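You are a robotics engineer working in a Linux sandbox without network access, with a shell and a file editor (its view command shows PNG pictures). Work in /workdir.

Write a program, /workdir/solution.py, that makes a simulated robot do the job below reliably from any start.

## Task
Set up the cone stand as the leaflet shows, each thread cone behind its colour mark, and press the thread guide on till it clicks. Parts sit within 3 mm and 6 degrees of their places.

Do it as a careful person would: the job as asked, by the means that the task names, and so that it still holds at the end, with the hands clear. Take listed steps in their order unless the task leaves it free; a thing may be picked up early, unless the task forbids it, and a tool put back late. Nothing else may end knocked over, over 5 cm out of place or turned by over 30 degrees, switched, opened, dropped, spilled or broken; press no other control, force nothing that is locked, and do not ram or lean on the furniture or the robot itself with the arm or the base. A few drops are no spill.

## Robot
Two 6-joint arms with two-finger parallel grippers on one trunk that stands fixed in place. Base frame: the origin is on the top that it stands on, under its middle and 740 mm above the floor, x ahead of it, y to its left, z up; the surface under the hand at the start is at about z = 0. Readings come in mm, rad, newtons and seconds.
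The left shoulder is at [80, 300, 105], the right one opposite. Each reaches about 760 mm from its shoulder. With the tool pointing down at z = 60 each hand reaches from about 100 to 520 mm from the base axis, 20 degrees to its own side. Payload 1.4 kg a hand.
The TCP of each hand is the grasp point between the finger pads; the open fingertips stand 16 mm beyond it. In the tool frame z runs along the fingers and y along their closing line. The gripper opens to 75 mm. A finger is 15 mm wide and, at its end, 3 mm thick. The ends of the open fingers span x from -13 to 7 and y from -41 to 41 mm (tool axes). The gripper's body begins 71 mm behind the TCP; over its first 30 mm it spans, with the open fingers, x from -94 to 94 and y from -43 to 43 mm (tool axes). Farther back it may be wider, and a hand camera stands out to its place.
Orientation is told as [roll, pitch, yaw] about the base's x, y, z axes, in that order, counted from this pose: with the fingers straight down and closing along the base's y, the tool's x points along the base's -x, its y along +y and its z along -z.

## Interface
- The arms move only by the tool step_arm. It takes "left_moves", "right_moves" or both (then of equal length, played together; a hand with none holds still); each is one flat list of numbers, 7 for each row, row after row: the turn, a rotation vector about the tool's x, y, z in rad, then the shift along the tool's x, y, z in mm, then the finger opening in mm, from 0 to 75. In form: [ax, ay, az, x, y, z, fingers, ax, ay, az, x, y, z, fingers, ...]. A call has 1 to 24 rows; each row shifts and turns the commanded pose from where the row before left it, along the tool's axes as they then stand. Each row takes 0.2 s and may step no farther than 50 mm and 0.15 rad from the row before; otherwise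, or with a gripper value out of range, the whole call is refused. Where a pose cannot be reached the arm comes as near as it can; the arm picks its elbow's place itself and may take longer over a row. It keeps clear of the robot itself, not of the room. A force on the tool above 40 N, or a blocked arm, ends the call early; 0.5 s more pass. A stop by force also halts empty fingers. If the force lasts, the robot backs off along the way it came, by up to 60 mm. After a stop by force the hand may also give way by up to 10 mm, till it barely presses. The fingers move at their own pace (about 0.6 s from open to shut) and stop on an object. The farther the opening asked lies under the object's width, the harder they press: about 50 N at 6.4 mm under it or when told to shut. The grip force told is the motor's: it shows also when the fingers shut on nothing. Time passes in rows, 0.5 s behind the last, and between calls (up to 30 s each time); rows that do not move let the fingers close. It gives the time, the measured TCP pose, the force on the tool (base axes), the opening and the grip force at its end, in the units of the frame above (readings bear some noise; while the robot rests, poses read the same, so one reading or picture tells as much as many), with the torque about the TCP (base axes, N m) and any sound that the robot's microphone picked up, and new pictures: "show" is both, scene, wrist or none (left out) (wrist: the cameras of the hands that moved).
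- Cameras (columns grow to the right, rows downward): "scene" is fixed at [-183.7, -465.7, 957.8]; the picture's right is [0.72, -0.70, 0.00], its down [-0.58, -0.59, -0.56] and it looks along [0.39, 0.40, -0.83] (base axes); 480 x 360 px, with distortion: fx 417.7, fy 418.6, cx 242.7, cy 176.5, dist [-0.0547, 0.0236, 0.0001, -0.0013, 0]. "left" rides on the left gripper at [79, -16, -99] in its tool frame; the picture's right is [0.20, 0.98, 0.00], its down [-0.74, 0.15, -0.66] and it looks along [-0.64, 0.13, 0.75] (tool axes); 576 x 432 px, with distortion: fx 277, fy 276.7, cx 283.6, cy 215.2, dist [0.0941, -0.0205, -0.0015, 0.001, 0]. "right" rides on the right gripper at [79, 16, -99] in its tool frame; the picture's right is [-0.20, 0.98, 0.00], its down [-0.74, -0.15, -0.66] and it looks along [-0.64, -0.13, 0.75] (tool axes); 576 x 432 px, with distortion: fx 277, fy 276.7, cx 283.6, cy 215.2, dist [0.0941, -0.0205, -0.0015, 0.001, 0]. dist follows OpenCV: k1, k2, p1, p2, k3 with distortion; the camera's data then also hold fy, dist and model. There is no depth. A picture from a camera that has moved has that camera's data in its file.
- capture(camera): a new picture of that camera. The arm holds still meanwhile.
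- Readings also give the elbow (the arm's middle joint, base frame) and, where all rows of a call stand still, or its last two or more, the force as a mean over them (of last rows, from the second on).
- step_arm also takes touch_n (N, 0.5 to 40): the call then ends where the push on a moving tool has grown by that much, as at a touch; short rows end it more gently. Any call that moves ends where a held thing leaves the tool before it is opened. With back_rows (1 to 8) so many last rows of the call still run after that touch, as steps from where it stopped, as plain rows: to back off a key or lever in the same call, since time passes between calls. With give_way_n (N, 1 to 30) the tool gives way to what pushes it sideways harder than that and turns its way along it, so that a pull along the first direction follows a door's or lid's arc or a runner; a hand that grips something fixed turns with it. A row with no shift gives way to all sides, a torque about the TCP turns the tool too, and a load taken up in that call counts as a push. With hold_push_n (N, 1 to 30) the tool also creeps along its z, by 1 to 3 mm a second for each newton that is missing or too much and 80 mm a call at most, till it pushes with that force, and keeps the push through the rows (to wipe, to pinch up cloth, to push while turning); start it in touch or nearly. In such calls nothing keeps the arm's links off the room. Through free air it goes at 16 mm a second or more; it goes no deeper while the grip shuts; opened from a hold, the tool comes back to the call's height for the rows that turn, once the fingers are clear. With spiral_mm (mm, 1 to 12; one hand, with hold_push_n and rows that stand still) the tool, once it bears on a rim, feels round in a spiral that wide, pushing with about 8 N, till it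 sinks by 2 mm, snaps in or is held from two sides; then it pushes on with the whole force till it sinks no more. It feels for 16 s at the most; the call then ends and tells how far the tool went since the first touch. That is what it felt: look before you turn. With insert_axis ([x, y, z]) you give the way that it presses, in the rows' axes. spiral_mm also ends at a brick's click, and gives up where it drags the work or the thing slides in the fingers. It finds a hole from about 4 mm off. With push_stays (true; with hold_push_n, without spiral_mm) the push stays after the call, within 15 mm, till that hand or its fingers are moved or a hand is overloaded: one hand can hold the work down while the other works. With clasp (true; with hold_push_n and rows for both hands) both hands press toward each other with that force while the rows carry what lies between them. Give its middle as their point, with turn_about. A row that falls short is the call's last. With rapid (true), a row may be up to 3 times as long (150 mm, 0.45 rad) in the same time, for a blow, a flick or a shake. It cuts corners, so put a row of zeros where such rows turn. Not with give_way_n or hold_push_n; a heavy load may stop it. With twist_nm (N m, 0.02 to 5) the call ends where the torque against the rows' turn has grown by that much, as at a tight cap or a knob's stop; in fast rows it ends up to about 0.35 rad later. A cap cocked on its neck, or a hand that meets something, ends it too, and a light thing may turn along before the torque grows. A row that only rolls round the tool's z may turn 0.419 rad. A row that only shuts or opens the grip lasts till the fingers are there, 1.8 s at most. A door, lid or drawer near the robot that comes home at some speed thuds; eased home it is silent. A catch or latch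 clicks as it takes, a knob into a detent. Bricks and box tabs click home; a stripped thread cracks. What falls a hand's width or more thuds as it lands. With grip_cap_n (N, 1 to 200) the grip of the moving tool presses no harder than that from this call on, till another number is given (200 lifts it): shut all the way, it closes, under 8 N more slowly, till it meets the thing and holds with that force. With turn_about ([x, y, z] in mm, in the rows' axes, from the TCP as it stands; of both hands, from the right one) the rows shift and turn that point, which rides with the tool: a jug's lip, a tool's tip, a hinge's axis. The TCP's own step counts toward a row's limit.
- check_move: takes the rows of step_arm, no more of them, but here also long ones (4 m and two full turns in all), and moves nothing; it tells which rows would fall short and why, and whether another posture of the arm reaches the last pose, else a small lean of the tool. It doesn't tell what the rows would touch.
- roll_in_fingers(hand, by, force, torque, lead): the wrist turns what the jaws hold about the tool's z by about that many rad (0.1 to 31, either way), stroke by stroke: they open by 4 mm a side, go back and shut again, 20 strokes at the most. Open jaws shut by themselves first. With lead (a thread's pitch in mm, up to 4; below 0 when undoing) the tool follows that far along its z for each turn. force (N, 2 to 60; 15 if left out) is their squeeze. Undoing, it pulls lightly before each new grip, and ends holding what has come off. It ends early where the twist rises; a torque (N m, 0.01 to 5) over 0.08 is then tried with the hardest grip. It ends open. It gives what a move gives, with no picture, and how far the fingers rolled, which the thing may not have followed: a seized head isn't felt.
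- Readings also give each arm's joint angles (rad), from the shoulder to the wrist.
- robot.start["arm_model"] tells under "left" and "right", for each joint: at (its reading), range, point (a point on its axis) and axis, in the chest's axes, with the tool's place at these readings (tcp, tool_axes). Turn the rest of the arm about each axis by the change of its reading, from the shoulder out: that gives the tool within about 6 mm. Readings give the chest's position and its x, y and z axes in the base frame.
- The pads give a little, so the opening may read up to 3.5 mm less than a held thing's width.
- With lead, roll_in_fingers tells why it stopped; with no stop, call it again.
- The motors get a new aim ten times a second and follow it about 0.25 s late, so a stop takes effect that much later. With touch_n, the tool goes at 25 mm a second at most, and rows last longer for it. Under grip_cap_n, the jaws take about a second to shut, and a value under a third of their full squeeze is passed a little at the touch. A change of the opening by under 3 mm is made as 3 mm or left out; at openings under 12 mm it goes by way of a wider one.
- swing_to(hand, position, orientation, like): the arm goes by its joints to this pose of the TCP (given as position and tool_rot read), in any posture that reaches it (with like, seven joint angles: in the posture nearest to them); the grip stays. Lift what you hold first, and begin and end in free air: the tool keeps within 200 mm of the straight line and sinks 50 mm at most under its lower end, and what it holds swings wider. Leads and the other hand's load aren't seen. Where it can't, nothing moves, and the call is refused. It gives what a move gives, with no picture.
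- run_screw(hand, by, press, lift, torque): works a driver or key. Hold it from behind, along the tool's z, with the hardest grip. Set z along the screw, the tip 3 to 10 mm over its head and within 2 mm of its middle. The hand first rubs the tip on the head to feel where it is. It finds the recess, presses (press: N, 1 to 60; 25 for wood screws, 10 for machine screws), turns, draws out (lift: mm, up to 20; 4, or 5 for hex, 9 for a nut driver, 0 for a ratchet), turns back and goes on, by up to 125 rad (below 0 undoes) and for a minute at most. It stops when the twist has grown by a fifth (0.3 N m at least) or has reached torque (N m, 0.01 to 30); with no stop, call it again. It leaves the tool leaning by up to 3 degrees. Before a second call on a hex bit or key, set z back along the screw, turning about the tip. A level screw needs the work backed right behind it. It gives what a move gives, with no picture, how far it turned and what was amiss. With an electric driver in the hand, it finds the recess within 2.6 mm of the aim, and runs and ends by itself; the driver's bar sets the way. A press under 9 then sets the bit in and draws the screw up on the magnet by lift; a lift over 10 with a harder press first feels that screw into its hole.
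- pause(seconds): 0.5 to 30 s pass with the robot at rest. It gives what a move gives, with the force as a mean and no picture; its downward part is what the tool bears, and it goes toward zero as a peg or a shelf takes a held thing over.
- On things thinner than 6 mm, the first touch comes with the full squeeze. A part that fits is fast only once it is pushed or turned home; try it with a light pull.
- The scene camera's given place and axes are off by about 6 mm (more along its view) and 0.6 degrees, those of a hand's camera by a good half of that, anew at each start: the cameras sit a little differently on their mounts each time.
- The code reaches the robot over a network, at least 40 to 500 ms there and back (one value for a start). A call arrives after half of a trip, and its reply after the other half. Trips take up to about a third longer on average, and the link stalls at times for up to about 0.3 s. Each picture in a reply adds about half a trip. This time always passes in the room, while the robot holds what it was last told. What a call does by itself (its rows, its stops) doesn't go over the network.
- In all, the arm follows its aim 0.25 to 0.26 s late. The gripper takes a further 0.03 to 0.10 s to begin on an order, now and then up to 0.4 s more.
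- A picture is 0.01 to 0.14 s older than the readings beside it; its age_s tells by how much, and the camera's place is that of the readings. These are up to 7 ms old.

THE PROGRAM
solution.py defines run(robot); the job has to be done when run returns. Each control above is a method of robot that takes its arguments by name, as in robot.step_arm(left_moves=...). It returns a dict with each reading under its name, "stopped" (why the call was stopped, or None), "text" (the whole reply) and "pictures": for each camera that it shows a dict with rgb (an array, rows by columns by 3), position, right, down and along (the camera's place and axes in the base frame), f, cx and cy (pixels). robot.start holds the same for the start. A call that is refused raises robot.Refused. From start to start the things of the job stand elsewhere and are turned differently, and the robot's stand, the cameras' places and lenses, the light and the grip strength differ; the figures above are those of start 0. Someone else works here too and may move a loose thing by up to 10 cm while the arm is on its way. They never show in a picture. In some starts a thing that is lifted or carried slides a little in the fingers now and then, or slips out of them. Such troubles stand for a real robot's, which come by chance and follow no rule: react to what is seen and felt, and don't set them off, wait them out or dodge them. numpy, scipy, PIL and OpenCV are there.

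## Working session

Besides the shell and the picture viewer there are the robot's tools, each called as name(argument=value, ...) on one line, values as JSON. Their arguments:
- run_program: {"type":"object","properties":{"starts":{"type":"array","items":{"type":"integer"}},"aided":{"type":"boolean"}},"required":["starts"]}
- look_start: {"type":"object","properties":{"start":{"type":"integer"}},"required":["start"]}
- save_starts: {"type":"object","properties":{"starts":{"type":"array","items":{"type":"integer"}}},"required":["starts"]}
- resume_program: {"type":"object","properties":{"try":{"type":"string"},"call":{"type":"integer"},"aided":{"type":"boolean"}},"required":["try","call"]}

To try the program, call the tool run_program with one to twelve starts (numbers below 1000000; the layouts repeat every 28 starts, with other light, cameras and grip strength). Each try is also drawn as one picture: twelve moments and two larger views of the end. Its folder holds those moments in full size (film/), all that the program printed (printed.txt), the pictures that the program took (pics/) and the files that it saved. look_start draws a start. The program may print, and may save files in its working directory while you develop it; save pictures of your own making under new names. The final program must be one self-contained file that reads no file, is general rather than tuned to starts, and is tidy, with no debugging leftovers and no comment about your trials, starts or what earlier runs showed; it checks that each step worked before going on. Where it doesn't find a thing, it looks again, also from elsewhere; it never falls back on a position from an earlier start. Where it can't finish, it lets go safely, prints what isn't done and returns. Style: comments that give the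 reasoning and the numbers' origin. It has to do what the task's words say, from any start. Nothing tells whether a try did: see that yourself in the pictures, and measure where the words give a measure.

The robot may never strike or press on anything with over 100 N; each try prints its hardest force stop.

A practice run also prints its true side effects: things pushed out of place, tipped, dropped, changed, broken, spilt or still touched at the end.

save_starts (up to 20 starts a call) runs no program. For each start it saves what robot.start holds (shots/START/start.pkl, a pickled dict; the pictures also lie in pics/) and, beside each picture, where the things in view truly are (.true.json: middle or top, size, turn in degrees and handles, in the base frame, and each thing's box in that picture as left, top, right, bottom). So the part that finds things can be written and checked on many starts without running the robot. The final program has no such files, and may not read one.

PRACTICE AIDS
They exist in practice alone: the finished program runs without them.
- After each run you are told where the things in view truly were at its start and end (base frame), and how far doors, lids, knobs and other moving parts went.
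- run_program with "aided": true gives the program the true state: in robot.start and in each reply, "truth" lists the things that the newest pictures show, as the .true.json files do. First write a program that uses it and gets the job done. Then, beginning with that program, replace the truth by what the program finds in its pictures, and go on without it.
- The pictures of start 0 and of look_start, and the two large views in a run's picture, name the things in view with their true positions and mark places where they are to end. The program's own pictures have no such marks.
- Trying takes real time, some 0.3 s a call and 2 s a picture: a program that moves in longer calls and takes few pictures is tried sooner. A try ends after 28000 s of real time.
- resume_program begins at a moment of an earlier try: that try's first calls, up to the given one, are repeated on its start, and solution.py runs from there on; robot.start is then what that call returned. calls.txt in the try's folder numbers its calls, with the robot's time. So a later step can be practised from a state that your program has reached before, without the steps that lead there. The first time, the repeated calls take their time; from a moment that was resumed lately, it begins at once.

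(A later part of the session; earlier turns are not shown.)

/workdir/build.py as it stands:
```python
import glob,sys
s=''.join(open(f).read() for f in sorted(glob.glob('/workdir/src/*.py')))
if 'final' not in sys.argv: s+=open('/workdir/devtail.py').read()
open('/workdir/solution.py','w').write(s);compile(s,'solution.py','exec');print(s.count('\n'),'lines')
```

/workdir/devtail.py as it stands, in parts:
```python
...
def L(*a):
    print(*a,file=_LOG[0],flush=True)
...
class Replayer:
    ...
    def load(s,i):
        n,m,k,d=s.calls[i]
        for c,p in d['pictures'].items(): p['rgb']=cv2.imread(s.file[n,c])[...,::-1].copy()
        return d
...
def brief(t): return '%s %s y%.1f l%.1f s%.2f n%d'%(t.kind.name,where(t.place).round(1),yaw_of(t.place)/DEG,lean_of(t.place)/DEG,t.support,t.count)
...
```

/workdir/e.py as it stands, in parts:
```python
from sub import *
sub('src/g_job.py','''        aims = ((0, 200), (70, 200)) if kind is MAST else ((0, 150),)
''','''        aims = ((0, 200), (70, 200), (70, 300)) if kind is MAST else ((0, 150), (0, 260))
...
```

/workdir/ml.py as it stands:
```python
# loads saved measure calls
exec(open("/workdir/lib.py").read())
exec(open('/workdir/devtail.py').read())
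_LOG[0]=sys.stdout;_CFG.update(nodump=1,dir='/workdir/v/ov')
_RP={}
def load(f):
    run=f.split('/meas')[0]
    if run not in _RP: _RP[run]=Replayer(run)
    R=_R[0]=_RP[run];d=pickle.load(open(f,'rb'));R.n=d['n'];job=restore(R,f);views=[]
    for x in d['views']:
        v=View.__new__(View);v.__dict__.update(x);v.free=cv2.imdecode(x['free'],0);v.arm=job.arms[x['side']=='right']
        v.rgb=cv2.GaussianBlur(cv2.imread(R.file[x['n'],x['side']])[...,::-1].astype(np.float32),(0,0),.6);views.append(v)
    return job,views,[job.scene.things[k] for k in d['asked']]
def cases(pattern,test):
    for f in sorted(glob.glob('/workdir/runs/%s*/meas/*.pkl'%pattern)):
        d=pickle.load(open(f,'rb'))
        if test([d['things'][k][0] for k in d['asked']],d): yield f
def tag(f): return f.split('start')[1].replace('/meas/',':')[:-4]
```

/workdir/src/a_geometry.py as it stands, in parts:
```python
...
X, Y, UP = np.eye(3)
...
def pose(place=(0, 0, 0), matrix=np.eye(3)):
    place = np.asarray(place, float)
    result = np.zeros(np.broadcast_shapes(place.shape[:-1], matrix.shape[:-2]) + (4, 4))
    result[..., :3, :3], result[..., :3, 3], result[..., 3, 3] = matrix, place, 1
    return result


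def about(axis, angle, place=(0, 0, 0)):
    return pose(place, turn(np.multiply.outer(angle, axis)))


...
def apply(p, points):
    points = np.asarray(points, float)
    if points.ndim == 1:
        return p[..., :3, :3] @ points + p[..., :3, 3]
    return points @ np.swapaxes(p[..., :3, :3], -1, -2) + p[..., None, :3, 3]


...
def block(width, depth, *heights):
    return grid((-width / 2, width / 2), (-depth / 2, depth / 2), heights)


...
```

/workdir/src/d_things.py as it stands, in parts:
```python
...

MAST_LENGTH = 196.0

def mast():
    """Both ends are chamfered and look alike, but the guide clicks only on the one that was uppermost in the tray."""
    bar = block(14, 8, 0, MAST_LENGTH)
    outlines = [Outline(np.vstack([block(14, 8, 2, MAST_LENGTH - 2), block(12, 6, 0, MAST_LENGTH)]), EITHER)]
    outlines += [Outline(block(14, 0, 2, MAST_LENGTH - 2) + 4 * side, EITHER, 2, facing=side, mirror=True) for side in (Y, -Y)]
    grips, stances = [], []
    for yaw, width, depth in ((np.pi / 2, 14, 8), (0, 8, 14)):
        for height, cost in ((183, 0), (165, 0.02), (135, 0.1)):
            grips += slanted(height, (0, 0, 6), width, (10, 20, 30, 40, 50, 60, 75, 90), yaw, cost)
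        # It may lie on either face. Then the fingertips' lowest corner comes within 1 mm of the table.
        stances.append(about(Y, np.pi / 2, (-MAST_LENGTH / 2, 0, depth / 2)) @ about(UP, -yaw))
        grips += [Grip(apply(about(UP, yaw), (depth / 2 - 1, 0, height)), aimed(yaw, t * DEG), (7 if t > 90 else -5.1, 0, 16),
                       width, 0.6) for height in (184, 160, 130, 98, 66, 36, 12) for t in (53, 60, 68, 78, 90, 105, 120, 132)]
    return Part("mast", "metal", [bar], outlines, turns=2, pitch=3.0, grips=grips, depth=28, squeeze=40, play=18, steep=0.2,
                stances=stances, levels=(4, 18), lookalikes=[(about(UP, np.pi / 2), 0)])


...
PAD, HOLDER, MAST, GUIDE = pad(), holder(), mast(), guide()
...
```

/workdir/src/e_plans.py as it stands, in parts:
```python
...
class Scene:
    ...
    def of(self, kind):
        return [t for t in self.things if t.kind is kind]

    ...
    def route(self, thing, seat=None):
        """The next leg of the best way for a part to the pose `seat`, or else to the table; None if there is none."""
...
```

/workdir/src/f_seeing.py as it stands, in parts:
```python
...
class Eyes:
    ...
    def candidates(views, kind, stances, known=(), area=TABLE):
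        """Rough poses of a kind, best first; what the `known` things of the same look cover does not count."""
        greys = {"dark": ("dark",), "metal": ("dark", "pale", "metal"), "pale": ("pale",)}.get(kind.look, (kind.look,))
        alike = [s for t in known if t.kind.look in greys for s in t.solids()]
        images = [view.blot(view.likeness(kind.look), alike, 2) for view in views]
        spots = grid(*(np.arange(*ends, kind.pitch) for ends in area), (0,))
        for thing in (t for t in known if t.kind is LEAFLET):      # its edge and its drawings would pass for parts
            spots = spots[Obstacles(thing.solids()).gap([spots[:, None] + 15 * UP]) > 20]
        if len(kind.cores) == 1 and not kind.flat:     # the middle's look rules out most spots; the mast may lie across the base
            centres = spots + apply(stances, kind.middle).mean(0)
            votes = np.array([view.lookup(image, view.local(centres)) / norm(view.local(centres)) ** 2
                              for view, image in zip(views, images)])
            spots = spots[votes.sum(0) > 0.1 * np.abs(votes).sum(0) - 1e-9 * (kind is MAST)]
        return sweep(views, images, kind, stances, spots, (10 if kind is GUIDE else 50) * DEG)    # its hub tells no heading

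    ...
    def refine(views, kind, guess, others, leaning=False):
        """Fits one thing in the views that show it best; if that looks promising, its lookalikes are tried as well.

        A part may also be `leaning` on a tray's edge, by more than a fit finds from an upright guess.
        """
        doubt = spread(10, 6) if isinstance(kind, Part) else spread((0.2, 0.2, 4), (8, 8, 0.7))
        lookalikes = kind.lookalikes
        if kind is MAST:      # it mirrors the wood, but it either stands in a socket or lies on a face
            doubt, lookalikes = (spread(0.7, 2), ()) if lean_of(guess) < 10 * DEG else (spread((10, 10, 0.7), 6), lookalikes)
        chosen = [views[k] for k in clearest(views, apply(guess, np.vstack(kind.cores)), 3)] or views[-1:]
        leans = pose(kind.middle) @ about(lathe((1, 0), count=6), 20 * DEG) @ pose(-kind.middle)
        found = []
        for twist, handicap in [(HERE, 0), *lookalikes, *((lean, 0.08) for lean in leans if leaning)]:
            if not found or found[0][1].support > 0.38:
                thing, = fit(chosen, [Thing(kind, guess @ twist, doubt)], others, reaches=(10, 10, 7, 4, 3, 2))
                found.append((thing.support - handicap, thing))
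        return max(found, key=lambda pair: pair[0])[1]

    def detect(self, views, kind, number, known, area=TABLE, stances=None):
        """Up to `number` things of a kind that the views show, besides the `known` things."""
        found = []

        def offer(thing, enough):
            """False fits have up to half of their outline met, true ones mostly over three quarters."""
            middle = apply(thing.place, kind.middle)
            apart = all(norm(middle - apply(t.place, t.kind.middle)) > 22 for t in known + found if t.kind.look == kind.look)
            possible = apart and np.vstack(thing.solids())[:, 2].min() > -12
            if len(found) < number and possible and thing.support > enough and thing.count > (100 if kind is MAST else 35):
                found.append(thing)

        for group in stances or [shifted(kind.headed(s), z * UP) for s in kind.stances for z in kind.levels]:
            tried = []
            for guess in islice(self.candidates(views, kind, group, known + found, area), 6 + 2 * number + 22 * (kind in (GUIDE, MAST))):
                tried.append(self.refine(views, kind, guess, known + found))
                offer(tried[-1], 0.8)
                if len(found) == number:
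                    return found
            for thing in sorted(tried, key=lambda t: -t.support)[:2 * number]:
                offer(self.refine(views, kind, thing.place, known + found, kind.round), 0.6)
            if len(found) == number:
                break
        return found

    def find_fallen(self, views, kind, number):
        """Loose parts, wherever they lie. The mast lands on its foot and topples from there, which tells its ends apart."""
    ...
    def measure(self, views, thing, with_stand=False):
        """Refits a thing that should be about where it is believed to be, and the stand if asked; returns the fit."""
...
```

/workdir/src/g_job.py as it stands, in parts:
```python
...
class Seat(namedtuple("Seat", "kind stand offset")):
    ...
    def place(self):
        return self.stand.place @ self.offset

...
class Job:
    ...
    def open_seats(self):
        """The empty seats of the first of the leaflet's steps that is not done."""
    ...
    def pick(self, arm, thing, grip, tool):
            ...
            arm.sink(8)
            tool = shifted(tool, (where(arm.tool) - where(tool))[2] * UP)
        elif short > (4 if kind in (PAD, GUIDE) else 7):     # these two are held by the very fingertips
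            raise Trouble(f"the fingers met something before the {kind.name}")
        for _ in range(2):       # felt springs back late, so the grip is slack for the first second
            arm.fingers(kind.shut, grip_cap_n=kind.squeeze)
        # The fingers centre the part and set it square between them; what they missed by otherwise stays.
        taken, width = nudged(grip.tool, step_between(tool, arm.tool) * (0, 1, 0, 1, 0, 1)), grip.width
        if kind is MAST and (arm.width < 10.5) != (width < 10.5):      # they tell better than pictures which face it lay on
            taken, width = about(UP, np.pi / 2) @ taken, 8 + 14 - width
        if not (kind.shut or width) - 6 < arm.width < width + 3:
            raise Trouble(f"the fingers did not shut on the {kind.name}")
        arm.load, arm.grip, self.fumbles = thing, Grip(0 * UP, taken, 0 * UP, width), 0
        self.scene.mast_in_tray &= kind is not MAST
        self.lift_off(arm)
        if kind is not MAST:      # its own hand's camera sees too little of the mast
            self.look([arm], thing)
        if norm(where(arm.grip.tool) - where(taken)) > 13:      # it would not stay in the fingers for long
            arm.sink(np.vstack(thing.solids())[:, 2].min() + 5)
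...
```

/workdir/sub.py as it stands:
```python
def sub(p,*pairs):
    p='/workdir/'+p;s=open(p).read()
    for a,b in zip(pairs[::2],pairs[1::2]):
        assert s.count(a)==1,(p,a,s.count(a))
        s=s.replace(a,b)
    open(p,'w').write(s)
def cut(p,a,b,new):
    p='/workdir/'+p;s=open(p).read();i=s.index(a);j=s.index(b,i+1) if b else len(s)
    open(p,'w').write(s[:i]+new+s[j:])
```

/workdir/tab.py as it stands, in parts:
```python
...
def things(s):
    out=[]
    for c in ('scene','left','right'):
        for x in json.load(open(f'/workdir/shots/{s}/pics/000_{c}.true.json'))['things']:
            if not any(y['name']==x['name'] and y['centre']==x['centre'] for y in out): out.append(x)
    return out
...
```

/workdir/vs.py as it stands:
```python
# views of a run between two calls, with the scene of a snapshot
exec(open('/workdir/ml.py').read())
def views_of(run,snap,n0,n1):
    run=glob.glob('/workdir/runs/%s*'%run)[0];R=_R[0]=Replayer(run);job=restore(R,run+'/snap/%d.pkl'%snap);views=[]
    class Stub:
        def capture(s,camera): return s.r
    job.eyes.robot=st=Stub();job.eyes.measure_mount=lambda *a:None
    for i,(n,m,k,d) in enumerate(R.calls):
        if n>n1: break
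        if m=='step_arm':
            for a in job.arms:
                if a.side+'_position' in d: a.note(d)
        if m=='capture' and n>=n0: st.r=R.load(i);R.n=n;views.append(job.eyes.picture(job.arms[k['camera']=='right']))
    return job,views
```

```bash
cd /workdir && export OMP_NUM_THREADS=1 && cat > /tmp/e3.py <<'EOF'
exec(open('/workdir/sub.py').read())
sub('src/f_seeing.py',
'''        if len(kind.cores) == 1 and not kind.flat:     # the middle's look rules out most spots; the mast may lie across the base
''','''        if len(kind.cores) == 1 and not kind.flat:     # the look of its middle rules out most spots
''',
'''            spots = spots[votes.sum(0) > 0.1 * np.abs(votes).sum(0) - 1e-9 * (kind is MAST)]
''','''            likely, blotted = votes.sum(0) > 0.1 * np.abs(votes).sum(0), ~votes.any(0)
            spots = spots[likely | blotted if kind is MAST else likely]       # the mast may lie across the base
''',
'''        found = []

        def offer(thing, enough):''','''        found, leads = [], 30 if kind in (GUIDE, MAST) else 6 + 2 * number       # thin things give many false leads

        def offer(thing, enough):''',
'''known + found, area), 6 + 2 * number + 22 * (kind in (GUIDE, MAST))):''','''known + found, area), leads):''')
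sub('src/g_job.py',
'''        if kind is MAST and (arm.width < 10.5) != (width < 10.5):      # they tell better than pictures which face it lay on
            taken, width = about(UP, np.pi / 2) @ taken, 8 + 14 - width
''','''        if kind is MAST:      # they also tell, better than pictures do, which face it lay on
            width = min(MAST_SIDES, key=lambda side: abs(side - arm.width))
            taken = taken if width == grip.width else about(UP, np.pi / 2) @ taken
''')
sub('src/d_things.py',
'MAST_LENGTH = 196.0','MAST_LENGTH, MAST_SIDES = 196.0, (14, 8)',
'bar = block(14, 8, 0, MAST_LENGTH)','bar = block(*MAST_SIDES, 0, MAST_LENGTH)',
'for yaw, width, depth in ((np.pi / 2, 14, 8), (0, 8, 14)):','for yaw, (width, depth) in ((np.pi / 2, MAST_SIDES), (0, MAST_SIDES[::-1])):')
EOF
python3 /tmp/e3.py && python3 build.py; for r in 142 145 147; do echo $r; grep -n 'DROP mast' -A6 runs/028_start$r/dev.log | cut -c1-170 | grep -v '^.*    \(base\|pad\)'; grep 'DROP mast' -A6 runs/028_start$r/dev.log | grep -o 'mast \[[^;]*' ; ls runs/028_start$r/snap | sort -n | tr '\n' ' '; done
```

```text
2130 lines
142
68:DROP mast at [379. -96. 259.]
69-  #216 l 3r [375.4 -86.6 307.4] F [-0.1, 0.2, -1.3] w 23.4 0.1   heard: thud
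70-!! #218 Setback: drill
71-  GONE thread guide [ 421. -132.    8.] thread guide [ 415.8 -129.7    6.8] y92.5 l20.7 s0.31 n95
72-stock #238 6 views 25s missing []
74-    truth: cone stand base [ 295 -176   42] l0; flat mast [423  27  13] l86; pad [277 247  19] l0; holder [ 293 -121   41] l0; yellow cone [ 392 -438   61] l0; pad [27
mast [414  20   9] l86 s0.62
mast [423  27  13] l86
55.pkl 91.pkl 131.pkl 164.pkl 201.pkl 238.pkl 274.pkl 310.pkl 344.pkl 384.pkl 423.pkl 439.pkl 145
67:DROP mast at [399.  80. 181.]
68-!! #233 Setback: drill
69-stock #256 6 views 20s missing []
71-    truth: cone stand base [287 -84  42] l0; flat mast [306 104   7] l90; pad [273 301  19] l0; holder [349 225  29] l0; yellow cone [ 409 -386   61] l0; pad [273 225 
72-== #256 729s mast [402.  98.   2.] -> [ 0.  0. 12.] right cost 13.2 tilt 22  0.6s
73-  see #260 v1 mast d[-2.4  3.6  0.9] 1.5deg s0.66 n91 at [399.4 101.7   2.6] 
mast [304  97   1] l90 s0.68
mast [306 104   7] l90
mast [402.  98.   2.] -> [ 0.  0. 12.] right cost 13.2 tilt 22  0.6s
63.pkl 102.pkl 148.pkl 181.pkl 216.pkl 256.pkl 297.pkl 335.pkl 374.pkl 391.pkl 147
77:DROP mast at [ 345. -148.  269.]
78-  #253 r 3r [ 341.  -141.9  315.4] F [-0.3, -0.8, -0.5] w 29.5 0.0   heard: thud
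79-!! #255 Setback: drill
80-stock #278 5 views 26s missing []
82-    truth: cone stand base [ 287 -188   42] l0; flat mast [345  15  18] l92; pad [256 204  19] l0; holder [331 128  29] l0; yellow cone [ 391 -518   61] l0; pad [255 1
83-== #278 739s mast [339. -90.  16.] -> [ 0.  0. 12.] right cost 9.0 tilt 15 RELAY [ 170. -205.   18.] 1.3s
mast [338   8  16] l90 s0.78
mast [345  15  18] l92
mast [339. -90.  16.] -> [ 0.  0. 12.] right cost 9.0 tilt 15 RELAY [ 170. -205.   18.] 1.3s
64.pkl 100.pkl 138.pkl 164.pkl 199.pkl 235.pkl 278.pkl 313.pkl 348.pkl 382.pkl 416.pkl 449.pkl 484.pkl 509.pkl 547.pkl 587.pkl 623.pkl 662.pkl 688.pkl 
```

```bash
cd /workdir && export OMP_NUM_THREADS=1 && cat > /tmp/t1.py <<'EOF'
exec(open('/workdir/vs.py').read())
for run,snap,n0,n1 in (('028_start142',201,219,238),('028_start145',216,234,256),('028_start147',235,256,278)):
    job,views=views_of(run,snap,n0,n1);sc=job.scene;m=sc.of(MAST)[0];sc.things.remove(m);sc.mast_in_tray=False
    sc.mast_foot=np.array({'2':[379,-96,0],'5':[399,80,0],'7':[345,-148,0]}[run[-1]],float);t=time.time()
    f=job.eyes.find_fallen(views,MAST,1)
    for x in f:
        L(run,brief(x),'mid',apply(x.place,MAST.middle).round(),'xaxis z %.2f'%x.place[2,0],'%.0fs'%(time.time()-t))
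        sc.things.append(x);leg=sc.route(x,job.open_seats()[0].place if job.open_seats()[0].kind is MAST else sc.stand.place@pose(12*UP));L('   ',leg and (leg.cost,leg.arm.side,leg.grip.width,leg.last))
    if not f: L(run,'none')
job,views,asked=load('/workdir/runs/028_start144/meas/217.pkl')
try: job.eyes.measure(views,asked[-1],len(asked)>1)
except Trouble as e: L(e)
EOF
time python3 /tmp/t1.py; grep -n '#21[0-9]\|#22[0-9]' runs/028_start144/dev.log | cut -c1-200 | head
```

```text
028_start142 mast [382.2 -60.5  -0.5] y68.7 l86.2 s0.73 n121 mid [422.  29.   6.] xaxis z -1.00 26s
    (np.float64(13.916613047917123), 'left', 8, np.True_)
028_start145 mast [400.4  98.2   1.7] y90.8 l90.1 s0.68 n288 mid [302.  97.   1.] xaxis z -0.01 22s
    (np.float64(12.866904997523605), 'right', 14, np.True_)
028_start147 mast [339.4 -86.3  19.3] y-179.9 l91.3 s0.69 n143 mid [339.  12.  17.] xaxis z 0.00 19s
    (np.float64(8.492247676648763), 'right', 14, np.False_)
  see #217 v2 base d[-1.9 -1.8  0.8] 0.2deg s0.95 n369 | mast d[2.6 5.  0.1] 0.7deg s0.59 n74 rel [-11.3  34.7  65.1] [ 0.9 -5. ]  SLIPFIT
67:!! #211 Setback: drill
69:  see #217 v2 base d[-1.9 -1.8  0.8] 0.2deg s0.95 n369 | mast d[2.6 5.  0.1] 0.7deg s0.59 n74 rel [-11.3  34.7  65.1] [ 0.9 -5. ]  SLIPFIT
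70:  see #220 v2 base d[-0.6  0.5  0.1] 0.3deg s0.93 n356 | mast d[ 2.5 -8.5  0.9] 5.0deg s0.43 n60 rel [14.3  0.9 65.7] [-5.3 -0.5]  FAIL SLIPFIT
71:!! #220 Setback: the mast is not where it was
73:  see #228 v2 base d[0.3 1.  0.6] 0.3deg s0.91 n396 | mast d[  0.8 -45.6   4.3] 21.3deg s0.43 n52 rel [52.3 -3.7 67.5] [-21.3   0.1]  FAIL SLIPFIT
74:!! #228 Setback: the mast is not where it was
real	1m13.372s
user	1m12.317s
sys	0m0.610s
```

```bash
cd /workdir && cat > drill2.py <<'EOF'
import json,time
plans=[dict(drop=['cone','mast']),dict(drop=['cone','guide'],spindles=[1,2]),dict(drop=['holder','mast']),dict(drop=['pad','cone','guide']),dict(drop=['cone','mast']),dict(drop=['mast','guide'])]
json.dump(dict(draw=1,most=12,secs=3000,drill=dict(id=int(time.time()),plans=plans)),open('devcfg.json','w'))
EOF
python3 drill2.py && python3 build.py && cp -r src bak/src9
```

```text
2130 lines
```

run_program(starts=[198,199,201,202,203,205,206,207,209,210,212,213], aided=true)

```text
start 198: the program ran to its end; ended at 983 s after 398 calls; force stops 0; side effects: none; picture: runs/031_start198/film.png
truly, at the start (base frame, mm): cone stand base middle [295.0, -176.0, 42.0], turned -87.0 degrees; flat mast middle [421.0, 87.0, 106.0], turned -93.0 degrees; felt pad middle [277.0, 246.0, 19.0], turned -93.0 degrees; cone holder middle [349.0, 166.0, 29.0], turned -93.0 degrees; yellow thread cone middle [392.0, -438.0, 61.0], turned -98.0 degrees; felt pad middle [273.0, 170.0, 19.0], turned -93.0 degrees; cone holder middle [381.0, 109.0, 29.0], turned -66.0 degrees; green thread cone middle [284.0, -520.0, 61.0], turned -98.0 degrees; felt pad middle [269.0, 94.0, 19.0], turned -93.0 degrees; cone holder middle [476.0, 282.0, 26.0], turned 105.0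 degrees; red thread cone middle [379.0, -533.0, 61.0], turned -98.0 degrees; felt pad middle [353.0, 242.0, 19.0], turned -93.0 degrees; cone holder middle [452.0, 154.0, 29.0], turned 147.0 degrees; blue thread cone middle [297.0, -425.0, 61.0], turned -98.0 degrees; thread guide middle [429.0, -129.0, 22.0], turned -88.0 degrees; pad and holder board middle [349.0, 166.0, 17.0], turned -93.0 degrees
truly, at the end (base frame, mm): cone stand base middle [295.0, -176.0, 42.0], turned -87.0 degrees; flat mast middle [295.0, -176.0, 110.0], turned -87.0 degrees; felt pad middle [277.0, 246.0, 19.0], turned -93.0 degrees; yellow thread cone middle [392.0, -438.0, 61.0], turned -98.0 degrees; felt pad middle [273.0, 170.0, 19.0], turned -93.0 degrees; cone holder middle [381.0, 109.0, 29.0], turned -66.0 degrees; green thread cone middle [293.0, -123.0, 73.0], turned 23.0 degrees; felt pad middle [293.0, -122.0, 16.0], turned -103.0 degrees; cone holder middle [476.0, 282.0, 26.0], turned 105.0 degrees; red thread cone middle [379.0, -533.0, 61.0], turned -98.0 degrees; felt pad middle [353.0, 242.0, 19.0], turned -93.0 degrees; cone holder middle [451.0, 155.0, 29.0], turned 146.0 degrees; blue thread cone middle [297.0, -425.0, 61.0], turned -98.0 degrees; thread guide middle [295.0, -176.0, 204.0], turned -88.0 degrees; thread cone board middle [338.0, -479.0, 12.0], turned -98.0 degrees; folded teal t-shirt middle [306.0, 626.0, 30.0], turned -89.0 degrees
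Done.

start 199: the program ran to its end; ended at 1214 s after 508 calls; force stops 0; side effects: none; picture: runs/031_start199/film.png
truly, at the start (base frame, mm): cone stand base middle [285.0, -120.0, 42.0], turned -85.0 degrees; flat mast middle [412.0, 147.0, 106.0], turned -90.0 degrees; felt pad middle [261.0, 300.0, 19.0], turned -90.0 degrees; cone holder middle [334.0, 201.0, 29.0], turned 92.0 degrees; yellow thread cone middle [431.0, -419.0, 61.0], turned -102.0 degrees; felt pad middle [261.0, 224.0, 19.0], turned -90.0 degrees; cone holder middle [336.0, 148.0, 29.0], turned -90.0 degrees; green thread cone middle [316.0, -492.0, 61.0], turned -102.0 degrees; cone holder middle [441.0, 328.0, 29.0], turned 139.0 degrees; red thread cone middle [410.0, -512.0, 61.0], turned -102.0 degrees; felt pad middle [337.0, 300.0, 19.0], turned -90.0 degrees; cone holder middle [436.0, 187.0, 29.0], turned 169.0 degrees; blue thread cone middle [337.0, -398.0, 61.0], turned -102.0 degrees; thread guide middle [410.0, -69.0, 22.0], turned -88.0 degrees; thread cone board middle [373.0, -455.0, 12.0], turned -102.0 degrees; pad and holder board middle [337.0, 224.0, 17.0], turned -90.0 degrees
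truly, at the end (base frame, mm): cone stand base middle [285.0, -120.0, 42.0], turned -85.0 degrees; flat mast middle [285.0, -120.0, 110.0], turned -85.0 degrees; felt pad middle [261.0, 300.0, 19.0], turned -90.0 degrees; yellow thread cone middle [431.0, -419.0, 61.0], turned -102.0 degrees; felt pad middle [290.0, -174.0, 16.0], turned -130.0 degrees; green thread cone middle [281.0, -66.0, 73.0], turned 14.0 degrees; felt pad middle [281.0, -66.0, 16.0], turned -87.0 degrees; cone holder middle [440.0, 328.0, 29.0], turned 139.0 degrees; red thread cone middle [292.0, -173.0, 73.0], turned -41.0 degrees; blue thread cone middle [337.0, -398.0, 61.0], turned -102.0 degrees; thread guide middle [490.0, 12.0, 14.0], turned -91.0 degrees; guide rest middle [412.0, -91.0, 14.0], turned -69.0 degrees; folded teal t-shirt middle [306.0, 676.0, 30.0], turned -89.0 degrees; pad and holder board middle [337.0, 224.0, 17.0], turned -90.0 degrees; cone stand leaflet middle [616.0, -41.0, 133.0], turned -93.0 degrees; thread cone board middle [373.0, -455.0, 12.0], turned -102.0 degrees

start 201: the program ran to its end; ended at 850 s after 325 calls; force stops 0; side effects: none; picture: runs/031_start201/film.png
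truly, at the start (base frame, mm): cone stand base middle [287.0, -84.0, 42.0], turned -94.0 degrees; flat mast middle [425.0, 149.0, 106.0], turned -90.0 degrees; felt pad middle [273.0, 301.0, 19.0], turned -90.0 degrees; cone holder middle [349.0, 225.0, 29.0], turned -90.0 degrees; yellow thread cone middle [409.0, -386.0, 61.0], turned -114.0 degrees; felt pad middle [273.0, 225.0, 19.0], turned -90.0 degrees; cone holder middle [349.0, 149.0, 29.0], turned -90.0 degrees; green thread cone middle [283.0, -435.0, 61.0], turned -114.0 degrees; felt pad middle [273.0, 149.0, 19.0], turned -90.0 degrees; cone holder middle [458.0, 352.0, 25.0], turned -96.0 degrees; red thread cone middle [370.0, -474.0, 61.0], turned -114.0 degrees; felt pad middle [349.0, 301.0, 19.0], turned -90.0 degrees; cone holder middle [403.0, 195.0, 29.0], turned 87.0 degrees; blue thread cone middle [321.0, -347.0, 61.0], turned -114.0 degrees; thread guide middle [403.0, -81.0, 22.0], turned -82.0 degrees; pad and holder board middle [349.0, 225.0, 17.0], turned -90.0 degrees
truly, at the end (base frame, mm): cone stand base middle [287.0, -84.0, 42.0], turned -94.0 degrees; flat mast middle [287.0, -84.0, 110.0], turned 86.0 degrees; felt pad middle [273.0, 301.0, 19.0], turned -90.0 degrees; cone holder middle [349.0, 225.0, 29.0], turned -90.0 degrees; yellow thread cone middle [409.0, -386.0, 61.0], turned -114.0 degrees; felt pad middle [273.0, 225.0, 19.0], turned -90.0 degrees; green thread cone middle [283.0, -435.0, 61.0], turned -114.0 degrees; felt pad middle [278.0, -216.0, 16.0], turned -153.0 degrees; cone holder middle [458.0, 352.0, 25.0], turned -96.0 degrees; red thread cone middle [370.0, -474.0, 61.0], turned -114.0 degrees; felt pad middle [349.0, 301.0, 19.0], turned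 -90.0 degrees; cone holder middle [403.0, 195.0, 29.0], turned 87.0 degrees; blue thread cone middle [280.0, -216.0, 73.0], turned -34.0 degrees; thread guide middle [287.0, -84.0, 204.0], turned -95.0 degrees; thread cone board middle [346.0, -411.0, 12.0], turned -114.0 degrees; folded teal t-shirt middle [306.0, 676.0, 30.0], turned -89.0 degrees
Done.

start 202: the program ran to its end; ended at 1006 s after 441 calls; force stops 0; side effects: none; picture: runs/031_start202/film.png
truly, at the start (base frame, mm): cone stand base middle [242.0, -161.0, 42.0], turned -90.0 degrees; flat mast middle [368.0, 139.0, 106.0], turned -81.0 degrees; felt pad middle [193.0, 263.0, 19.0], turned -81.0 degrees; cone holder middle [280.0, 201.0, 29.0], turned -81.0 degrees; yellow thread cone middle [371.0, -481.0, 61.0], turned 173.0 degrees; felt pad middle [205.0, 188.0, 19.0], turned -81.0 degrees; cone holder middle [293.0, 126.0, 29.0], turned -81.0 degrees; green thread cone middle [236.0, -528.0, 61.0], turned -100.0 degrees; felt pad middle [218.0, 114.0, 19.0], turned -81.0 degrees; cone holder middle [421.0, 294.0, 21.0], turned -101.0 degrees; red thread cone middle [330.0, -545.0, 61.0], turned -100.0 degrees; felt pad middle [268.0, 276.0, 19.0], turned -81.0 degrees; cone holder middle [355.0, 214.0, 29.0], turned -81.0 degrees; blue thread cone middle [253.0, -433.0, 61.0], turned -100.0 degrees; thread guide middle [339.0, -189.0, 10.0], turned 92.0 degrees; guide rest middle [388.0, -191.0, 14.0], turned -97.0 degrees
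truly, at the end (base frame, mm): cone stand base middle [242.0, -161.0, 42.0], turned -90.0 degrees; flat mast middle [242.0, -161.0, 110.0], turned 90.0 degrees; felt pad middle [242.0, -293.0, 16.0], turned -121.0 degrees; yellow thread cone middle [371.0, -481.0, 61.0], turned 173.0 degrees; felt pad middle [205.0, 189.0, 19.0], turned -80.0 degrees; cone holder middle [292.0, 126.0, 29.0], turned -80.0 degrees; green thread cone middle [236.0, -528.0, 61.0], turned -100.0 degrees; felt pad middle [217.0, 114.0, 19.0], turned -80.0 degrees; cone holder middle [421.0, 294.0, 21.0], turned -101.0 degrees; red thread cone middle [330.0, -545.0, 61.0], turned -100.0 degrees; felt pad middle [267.0, 276.0, 19.0], turned -80.0 degrees; cone holder middle [355.0, 214.0, 29.0], turned -80.0 degrees; blue thread cone middle [243.0, -291.0, 73.0], turned -80.0 degrees; thread guide middle [242.0, -161.0, 204.0], turned -91.0 degrees; thread cone board middle [291.0, -489.0, 12.0], turned -100.0 degrees; folded teal t-shirt middle [256.0, 626.0, 30.0], turned -89.0 degrees
Done.

start 203: the program ran to its end; ended at 1095 s after 432 calls; force stops 0; side effects: none; picture: runs/031_start203/film.png
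truly, at the start (base frame, mm): cone stand base middle [287.0, -188.0, 42.0], turned -96.0 degrees; flat mast middle [406.0, 50.0, 106.0], turned -91.0 degrees; felt pad middle [257.0, 204.0, 19.0], turned -91.0 degrees; cone holder middle [332.0, 127.0, 29.0], turned -91.0 degrees; yellow thread cone middle [391.0, -518.0, 61.0], turned -103.0 degrees; felt pad middle [256.0, 128.0, 19.0], turned -91.0 degrees; cone holder middle [330.0, 51.0, 29.0], turned -91.0 degrees; green thread cone middle [277.0, -591.0, 61.0], turned -103.0 degrees; felt pad middle [254.0, 52.0, 19.0], turned -91.0 degrees; cone holder middle [462.0, 223.0, 25.0], turned -64.0 degrees; red thread cone middle [370.0, -612.0, 61.0], turned -103.0 degrees; felt pad middle [333.0, 203.0, 19.0], turned -91.0 degrees; cone holder middle [385.0, 98.0, 29.0], turned -164.0 degrees; blue thread cone middle [298.0, -497.0, 61.0], turned -103.0 degrees; thread guide middle [434.0, -195.0, 20.0], turned -113.0 degrees; guide rest middle [420.0, -250.0, 14.0], turned -99.0 degrees
truly, at the end (base frame, mm): cone stand base middle [287.0, -188.0, 42.0], turned -96.0 degrees; flat mast middle [287.0, -188.0, 110.0], turned -96.0 degrees; felt pad middle [257.0, 204.0, 19.0], turned -91.0 degrees; cone holder middle [332.0, 127.0, 29.0], turned -91.0 degrees; yellow thread cone middle [391.0, -518.0, 61.0], turned -103.0 degrees; felt pad middle [256.0, 128.0, 19.0], turned -91.0 degrees; green thread cone middle [294.0, -132.0, 73.0], turned -178.0 degrees; felt pad middle [292.0, -133.0, 16.0], turned 53.0 degrees; cone holder middle [462.0, 223.0, 25.0], turned -64.0 degrees; red thread cone middle [370.0, -612.0, 61.0], turned -103.0 degrees; felt pad middle [333.0, 203.0, 19.0], turned -91.0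 degrees; cone holder middle [385.0, 98.0, 29.0], turned -164.0 degrees; blue thread cone middle [298.0, -497.0, 61.0], turned -103.0 degrees; thread guide middle [287.0, -188.0, 204.0], turned -96.0 degrees; folded teal t-shirt middle [306.0, 576.0, 30.0], turned -89.0 degrees; folded teal t-shirt middle [312.0, 581.0, 10.0], turned -91.0 degrees
Done.

start 205: the program ran to its end; ended at 1271 s after 481 calls; force stops 0; side effects: none; picture: runs/031_start205/film.png
truly, at the start (base frame, mm): cone stand base middle [286.0, -127.0, 42.0], turned -91.0 degrees; flat mast middle [425.0, 99.0, 106.0], turned -90.0 degrees; felt pad middle [273.0, 251.0, 19.0], turned -90.0 degrees; cone holder middle [349.0, 175.0, 29.0], turned -90.0 degrees; yellow thread cone middle [413.0, -418.0, 61.0], turned -109.0 degrees; felt pad middle [273.0, 175.0, 19.0], turned -90.0 degrees; cone holder middle [375.0, 70.0, 29.0], turned -77.0 degrees; green thread cone middle [291.0, -476.0, 61.0], turned -109.0 degrees; felt pad middle [273.0, 99.0, 19.0], turned -90.0 degrees; cone holder middle [438.0, 316.0, 16.0], turned -175.0 degrees; red thread cone middle [381.0, -508.0, 61.0], turned -109.0 degrees; felt pad middle [349.0, 251.0, 19.0], turned -90.0 degrees; cone holder middle [425.0, 175.0, 29.0], turned -90.0 degrees; blue thread cone middle [323.0, -386.0, 61.0], turned -109.0 degrees; thread guide middle [434.0, -110.0, 22.0], turned -93.0 degrees; thread cone board middle [352.0, -447.0, 12.0], turned -109.0 degrees
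truly, at the end (base frame, mm): cone stand base middle [343.0, -137.0, 42.0], turned -90.0 degrees; flat mast middle [343.0, -137.0, 110.0], turned -90.0 degrees; felt pad middle [273.0, 252.0, 19.0], turned -90.0 degrees; yellow thread cone middle [344.0, -5.0, 73.0], turned -14.0 degrees; green thread cone middle [291.0, -476.0, 61.0], turned -109.0 degrees; cone holder middle [438.0, 316.0, 16.0], turned -175.0 degrees; red thread cone middle [381.0, -508.0, 61.0], turned -109.0 degrees; felt pad middle [349.0, 252.0, 19.0], turned -90.0 degrees; cone holder middle [425.0, 176.0, 29.0], turned -90.0 degrees; blue thread cone middle [323.0, -386.0, 61.0], turned -109.0 degrees; thread guide middle [343.0, -137.0, 204.0], turned -90.0 degrees; thread cone board middle [352.0, -447.0, 12.0], turned -109.0 degrees; folded teal t-shirt middle [306.0, 626.0, 30.0], turned -89.0 degrees; folded teal t-shirt middle [312.0, 631.0, 10.0], turned -91.0 degrees; pad and holder board middle [349.0, 176.0, 17.0], turned -90.0 degrees
Done.

start 206: the program ran to its end; ended at 831 s after 299 calls; force stops 0; side effects: none; picture: runs/031_start206/film.png
truly, at the start (base frame, mm): cone stand base middle [307.0, -148.0, 42.0], turned 85.0 degrees; flat mast middle [421.0, 111.0, 106.0], turned -84.0 degrees; felt pad middle [254.0, 247.0, 19.0], turned -84.0 degrees; cone holder middle [337.0, 179.0, 29.0], turned -84.0 degrees; yellow thread cone middle [403.0, -455.0, 61.0], turned -81.0 degrees; felt pad middle [262.0, 171.0, 19.0], turned -84.0 degrees; cone holder middle [345.0, 103.0, 29.0], turned -84.0 degrees; green thread cone middle [323.0, -565.0, 61.0], turned -81.0 degrees; felt pad middle [270.0, 95.0, 19.0], turned -84.0 degrees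; cone holder middle [458.0, 272.0, 25.0], turned -15.0 degrees; red thread cone middle [418.0, -550.0, 61.0], turned -81.0 degrees; felt pad middle [329.0, 255.0, 19.0], turned -84.0 degrees; cone holder middle [465.0, 179.0, 25.0], turned 59.0 degrees; blue thread cone middle [308.0, -470.0, 61.0], turned -81.0 degrees; thread guide middle [434.0, -176.0, 22.0], turned 90.0 degrees; pad and holder board middle [337.0, 179.0, 17.0], turned -84.0 degrees
truly, at the end (base frame, mm): cone stand base middle [307.0, -148.0, 42.0], turned 85.0 degrees; flat mast middle [287.0, -75.0, 16.0], turned -146.0 degrees; felt pad middle [302.0, -202.0, 16.0], turned -141.0 degrees; cone holder middle [392.0, 82.0, 24.0], turned -38.0 degrees; yellow thread cone middle [403.0, -455.0, 61.0], turned -81.0 degrees; felt pad middle [262.0, 171.0, 19.0], turned -84.0 degrees; green thread cone middle [301.0, -202.0, 73.0], turned -34.0 degrees; felt pad middle [270.0, 95.0, 19.0], turned -84.0 degrees; cone holder middle [458.0, 272.0, 25.0], turned -15.0 degrees; red thread cone middle [418.0, -550.0, 61.0], turned -81.0 degrees; felt pad middle [329.0, 255.0, 19.0], turned -84.0 degrees; cone holder middle [465.0, 179.0, 25.0], turned 59.0 degrees; blue thread cone middle [308.0, -470.0, 61.0], turned -81.0 degrees; thread guide middle [434.0, -176.0, 22.0], turned 90.0 degrees; guide rest middle [414.0, -150.0, 14.0], turned -90.0 degrees; cone stand leaflet middle [598.0, -148.0, 133.0], turned -86.0 degrees

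start 207: the program ran to its end; ended at 1619 s after 624 calls; force stops 0; side effects: none; picture: runs/031_start207/film.png
truly, at the start (base frame, mm): cone stand base middle [243.0, -169.0, 42.0], turned -87.0 degrees; flat mast middle [365.0, 105.0, 106.0], turned -86.0 degrees; felt pad middle [204.0, 247.0, 19.0], turned -86.0 degrees; cone holder middle [285.0, 176.0, 29.0], turned -86.0 degrees; yellow thread cone middle [359.0, -440.0, 61.0], turned -96.0 degrees; felt pad middle [209.0, 171.0, 19.0], turned -86.0 degrees; cone holder middle [312.0, 52.0, 26.0], turned -89.0 degrees; green thread cone middle [253.0, -525.0, 61.0], turned -96.0 degrees; felt pad middle [214.0, 95.0, 19.0], turned -86.0 degrees; cone holder middle [413.0, 158.0, 25.0], turned 40.0 degrees; felt pad middle [280.0, 252.0, 19.0], turned -86.0 degrees; cone holder middle [347.0, 157.0, 29.0], turned -68.0 degrees; thread guide middle [326.0, -141.0, 10.0], turned 91.0 degrees; guide rest middle [379.0, -165.0, 14.0], turned -91.0 degrees; pad and holder board middle [285.0, 176.0, 17.0], turned -86.0 degrees; cone stand leaflet middle [576.0, -184.0, 133.0], turned -87.0 degrees
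truly, at the end (base frame, mm): cone stand base middle [243.0, -169.0, 42.0], turned -87.0 degrees; flat mast middle [243.0, -169.0, 110.0], turned -87.0 degrees; felt pad middle [246.0, -223.0, 16.0], turned -86.0 degrees; yellow thread cone middle [359.0, -440.0, 61.0], turned -96.0 degrees; felt pad middle [240.0, -115.0, 16.0], turned -102.0 degrees; green thread cone middle [242.0, -116.0, 73.0], turned -47.0 degrees; felt pad middle [211.0, 100.0, 28.0], turned -87.0 degrees; cone holder middle [413.0, 158.0, 25.0], turned 40.0 degrees; red thread cone middle [245.0, -225.0, 73.0], turned -35.0 degrees; felt pad middle [279.0, 252.0, 19.0], turned -86.0 degrees; cone holder middle [346.0, 157.0, 29.0], turned -68.0 degrees; blue thread cone middle [264.0, -429.0, 61.0], turned -96.0 degrees; thread guide middle [243.0, -169.0, 204.0], turned 94.0 degrees; thread cone board middle [306.0, -482.0, 12.0], turned -96.0 degrees; folded teal t-shirt middle [256.0, 626.0, 30.0], turned -89.0 degrees; folded teal t-shirt middle [262.0, 631.0, 10.0], turned -91.0 degrees
Done.

start 209: the program ran to its end; ended at 653 s after 220 calls; force stops 0; side effects: none; picture: runs/031_start209/film.png
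truly, at the start (base frame, mm): cone stand base middle [230.0, -203.0, 42.0], turned -94.0 degrees; flat mast middle [374.0, 60.0, 106.0], turned -88.0 degrees; felt pad middle [216.0, 206.0, 19.0], turned -88.0 degrees; cone holder middle [422.0, 69.0, 26.0], turned 11.0 degrees; yellow thread cone middle [327.0, -473.0, 61.0], turned -100.0 degrees; felt pad middle [219.0, 130.0, 19.0], turned -88.0 degrees; cone holder middle [326.0, 40.0, 29.0], turned -171.0 degrees; green thread cone middle [217.0, -552.0, 61.0], turned -100.0 degrees; felt pad middle [222.0, 55.0, 19.0], turned -88.0 degrees; cone holder middle [368.0, 212.0, 29.0], turned -88.0 degrees; red thread cone middle [311.0, -568.0, 61.0], turned -100.0 degrees; felt pad middle [292.0, 209.0, 19.0], turned -88.0 degrees; cone holder middle [419.0, 136.0, 26.0], turned 168.0 degrees; blue thread cone middle [233.0, -457.0, 61.0], turned -100.0 degrees; thread guide middle [380.0, -169.0, 22.0], turned -87.0 degrees; cone stand leaflet middle [552.0, -217.0, 133.0], turned -88.0 degrees
truly, at the end (base frame, mm): cone stand base middle [230.0, -203.0, 42.0], turned -94.0 degrees; flat mast middle [318.0, 86.0, 15.0], turned -3.0 degrees; felt pad middle [233.0, -149.0, 16.0], turned -94.0 degrees; cone holder middle [422.0, 69.0, 26.0], turned 11.0 degrees; yellow thread cone middle [327.0, -473.0, 61.0], turned -100.0 degrees; felt pad middle [219.0, 131.0, 19.0], turned -88.0 degrees; green thread cone middle [235.0, -149.0, 73.0], turned -6.0 degrees; felt pad middle [222.0, 55.0, 19.0], turned -88.0 degrees; cone holder middle [368.0, 212.0, 29.0], turned -88.0 degrees; red thread cone middle [311.0, -568.0, 61.0], turned -100.0 degrees; felt pad middle [325.0, 119.0, 23.0], turned 97.0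 degrees; cone holder middle [419.0, 136.0, 26.0], turned 168.0 degrees; blue thread cone middle [233.0, -457.0, 61.0], turned -100.0 degrees; thread guide middle [380.0, -169.0, 22.0], turned -87.0 degrees; guide rest middle [380.0, -169.0, 14.0], turned -87.0 degrees; folded teal t-shirt middle [256.0, 576.0, 30.0], turned -89.0 degrees

start 210: the program ran to its end; ended at 1908 s after 825 calls; force stops 0; side effects: cone guide is still touched; picture: runs/031_start210/film.png
truly, at the start (base frame, mm): cone stand base middle [304.0, -148.0, 42.0], turned -84.0 degrees; flat mast middle [416.0, 111.0, 106.0], turned -85.0 degrees; felt pad middle [252.0, 250.0, 19.0], turned -85.0 degrees; cone holder middle [334.0, 180.0, 29.0], turned -85.0 degrees; yellow thread cone middle [383.0, -474.0, 61.0], turned -106.0 degrees; felt pad middle [259.0, 174.0, 19.0], turned -85.0 degrees; cone holder middle [364.0, 119.0, 29.0], turned -41.0 degrees; green thread cone middle [265.0, -541.0, 61.0], turned -106.0 degrees; felt pad middle [265.0, 98.0, 19.0], turned -85.0 degrees; cone holder middle [404.0, 263.0, 29.0], turned -85.0 degrees; red thread cone middle [358.0, -567.0, 61.0], turned -106.0 degrees; felt pad middle [328.0, 256.0, 19.0], turned -85.0 degrees; cone holder middle [456.0, 187.0, 27.0], turned 5.0 degrees; blue thread cone middle [291.0, -449.0, 61.0], turned -106.0 degrees; thread guide middle [430.0, -102.0, 22.0], turned -90.0 degrees; pad and holder board middle [334.0, 180.0, 17.0], turned -85.0 degrees
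truly, at the end (base frame, mm): cone stand base middle [304.0, -148.0, 42.0], turned -84.0 degrees; flat mast middle [303.0, -148.0, 110.0], turned 96.0 degrees; felt pad middle [298.0, -94.0, 16.0], turned -114.0 degrees; yellow thread cone middle [383.0, -474.0, 61.0], turned -106.0 degrees; felt pad middle [259.0, 174.0, 19.0], turned -85.0 degrees; cone holder middle [367.0, 124.0, 29.0], turned -40.0 degrees; green thread cone middle [299.0, -95.0, 73.0], turned -35.0 degrees; felt pad middle [261.0, 99.0, 28.0], turned -91.0 degrees; cone holder middle [404.0, 262.0, 29.0], turned -85.0 degrees; red thread cone middle [358.0, -567.0, 61.0], turned -106.0 degrees; felt pad middle [328.0, 256.0, 19.0], turned -85.0 degrees; cone holder middle [456.0, 186.0, 27.0], turned 5.0 degrees; blue thread cone middle [291.0, -449.0, 61.0], turned -106.0 degrees; thread guide middle [303.0, -148.0, 203.0], turned -84.0 degrees; thread cone board middle [324.0, -508.0, 12.0], turned -106.0 degrees; guide rest middle [428.0, -104.0, 14.0], turned -89.0 degrees

start 212: the program ran to its end; ended at 1187 s after 418 calls; force stops 0; side effects: none; picture: runs/031_start212/film.png
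truly, at the start (base frame, mm): cone stand base middle [255.0, -173.0, 42.0], turned -86.0 degrees; flat mast middle [375.0, 99.0, 106.0], turned -90.0 degrees; felt pad middle [223.0, 251.0, 19.0], turned -90.0 degrees; cone holder middle [309.0, 67.0, 29.0], turned -44.0 degrees; yellow thread cone middle [332.0, -457.0, 61.0], turned -84.0 degrees; felt pad middle [223.0, 175.0, 19.0], turned -90.0 degrees; cone holder middle [387.0, 281.0, 29.0], turned -98.0 degrees; green thread cone middle [247.0, -562.0, 61.0], turned -84.0 degrees; felt pad middle [223.0, 99.0, 19.0], turned -90.0 degrees; cone holder middle [396.0, 171.0, 29.0], turned 175.0 degrees; red thread cone middle [342.0, -552.0, 61.0], turned -84.0 degrees; felt pad middle [299.0, 251.0, 19.0], turned -90.0 degrees; cone holder middle [386.0, 50.0, 26.0], turned 70.0 degrees; blue thread cone middle [237.0, -467.0, 61.0], turned -84.0 degrees; thread guide middle [378.0, -201.0, 22.0], turned -105.0 degrees; guide rest middle [378.0, -201.0, 14.0], turned -105.0 degrees
truly, at the end (base frame, mm): cone stand base middle [255.0, -173.0, 42.0], turned -86.0 degrees; flat mast middle [254.0, -173.0, 110.0], turned -86.0 degrees; felt pad middle [220.0, 275.0, 19.0], turned -96.0 degrees; yellow thread cone middle [332.0, -457.0, 61.0], turned -84.0 degrees; felt pad middle [251.0, -119.0, 16.0], turned -116.0 degrees; cone holder middle [387.0, 287.0, 29.0], turned -104.0 degrees; green thread cone middle [252.0, -119.0, 73.0], turned -36.0 degrees; felt pad middle [205.0, 124.0, 19.0], turned -114.0 degrees; cone holder middle [384.0, 177.0, 29.0], turned 169.0 degrees; red thread cone middle [342.0, -552.0, 61.0], turned -84.0 degrees; felt pad middle [296.0, 267.0, 19.0], turned -96.0 degrees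; cone holder middle [374.0, 50.0, 25.0], turned 89.0 degrees; blue thread cone middle [237.0, -467.0, 61.0], turned -84.0 degrees; thread guide middle [254.0, -173.0, 204.0], turned -87.0 degrees; thread cone board middle [290.0, -509.0, 12.0], turned -84.0 degrees; folded teal t-shirt middle [256.0, 626.0, 30.0], turned -89.0 degrees
Done.

start 213: the program ran to its end; ended at 1286 s after 483 calls; force stops 0; side effects: none; picture: runs/031_start213/film.png
truly, at the start (base frame, mm): cone stand base middle [239.0, -170.0, 42.0], turned -85.0 degrees; flat mast middle [375.0, 99.0, 106.0], turned -90.0 degrees; felt pad middle [223.0, 251.0, 19.0], turned -90.0 degrees; cone holder middle [299.0, 175.0, 29.0], turned -90.0 degrees; yellow thread cone middle [372.0, -452.0, 61.0], turned -102.0 degrees; felt pad middle [223.0, 175.0, 19.0], turned -90.0 degrees; cone holder middle [292.0, 69.0, 29.0], turned 166.0 degrees; green thread cone middle [257.0, -525.0, 61.0], turned -102.0 degrees; felt pad middle [223.0, 99.0, 19.0], turned -90.0 degrees; cone holder middle [421.0, 243.0, 26.0], turned -125.0 degrees; red thread cone middle [351.0, -546.0, 61.0], turned -102.0 degrees; felt pad middle [299.0, 251.0, 19.0], turned -90.0 degrees; cone holder middle [400.0, 187.0, 29.0], turned 175.0 degrees; blue thread cone middle [278.0, -431.0, 61.0], turned -102.0 degrees; thread guide middle [353.0, -116.0, 22.0], turned 100.0 degrees; pad and holder board middle [299.0, 175.0, 17.0], turned -90.0 degrees
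truly, at the end (base frame, mm): cone stand base middle [239.0, -170.0, 42.0], turned -85.0 degrees; flat mast middle [239.0, -170.0, 110.0], turned -85.0 degrees; felt pad middle [223.0, 251.0, 19.0], turned -90.0 degrees; cone holder middle [299.0, 175.0, 29.0], turned -90.0 degrees; yellow thread cone middle [372.0, -452.0, 61.0], turned -102.0 degrees; felt pad middle [223.0, 175.0, 19.0], turned -90.0 degrees; green thread cone middle [257.0, -525.0, 61.0], turned -102.0 degrees; cone holder middle [421.0, 243.0, 26.0], turned -125.0 degrees; red thread cone middle [245.0, -225.0, 73.0], turned -42.0 degrees; felt pad middle [299.0, 251.0, 19.0], turned -90.0 degrees; cone holder middle [400.0, 187.0, 29.0], turned 175.0 degrees; blue thread cone middle [278.0, -431.0, 61.0], turned -102.0 degrees; thread guide middle [239.0, -170.0, 204.0], turned -84.0 degrees; thread cone board middle [314.0, -488.0, 12.0], turned -102.0 degrees; folded teal t-shirt middle [256.0, 626.0, 30.0], turned -89.0 degrees; folded teal t-shirt middle [262.0, 631.0, 10.0], turned -91.0 degrees
Done.
```

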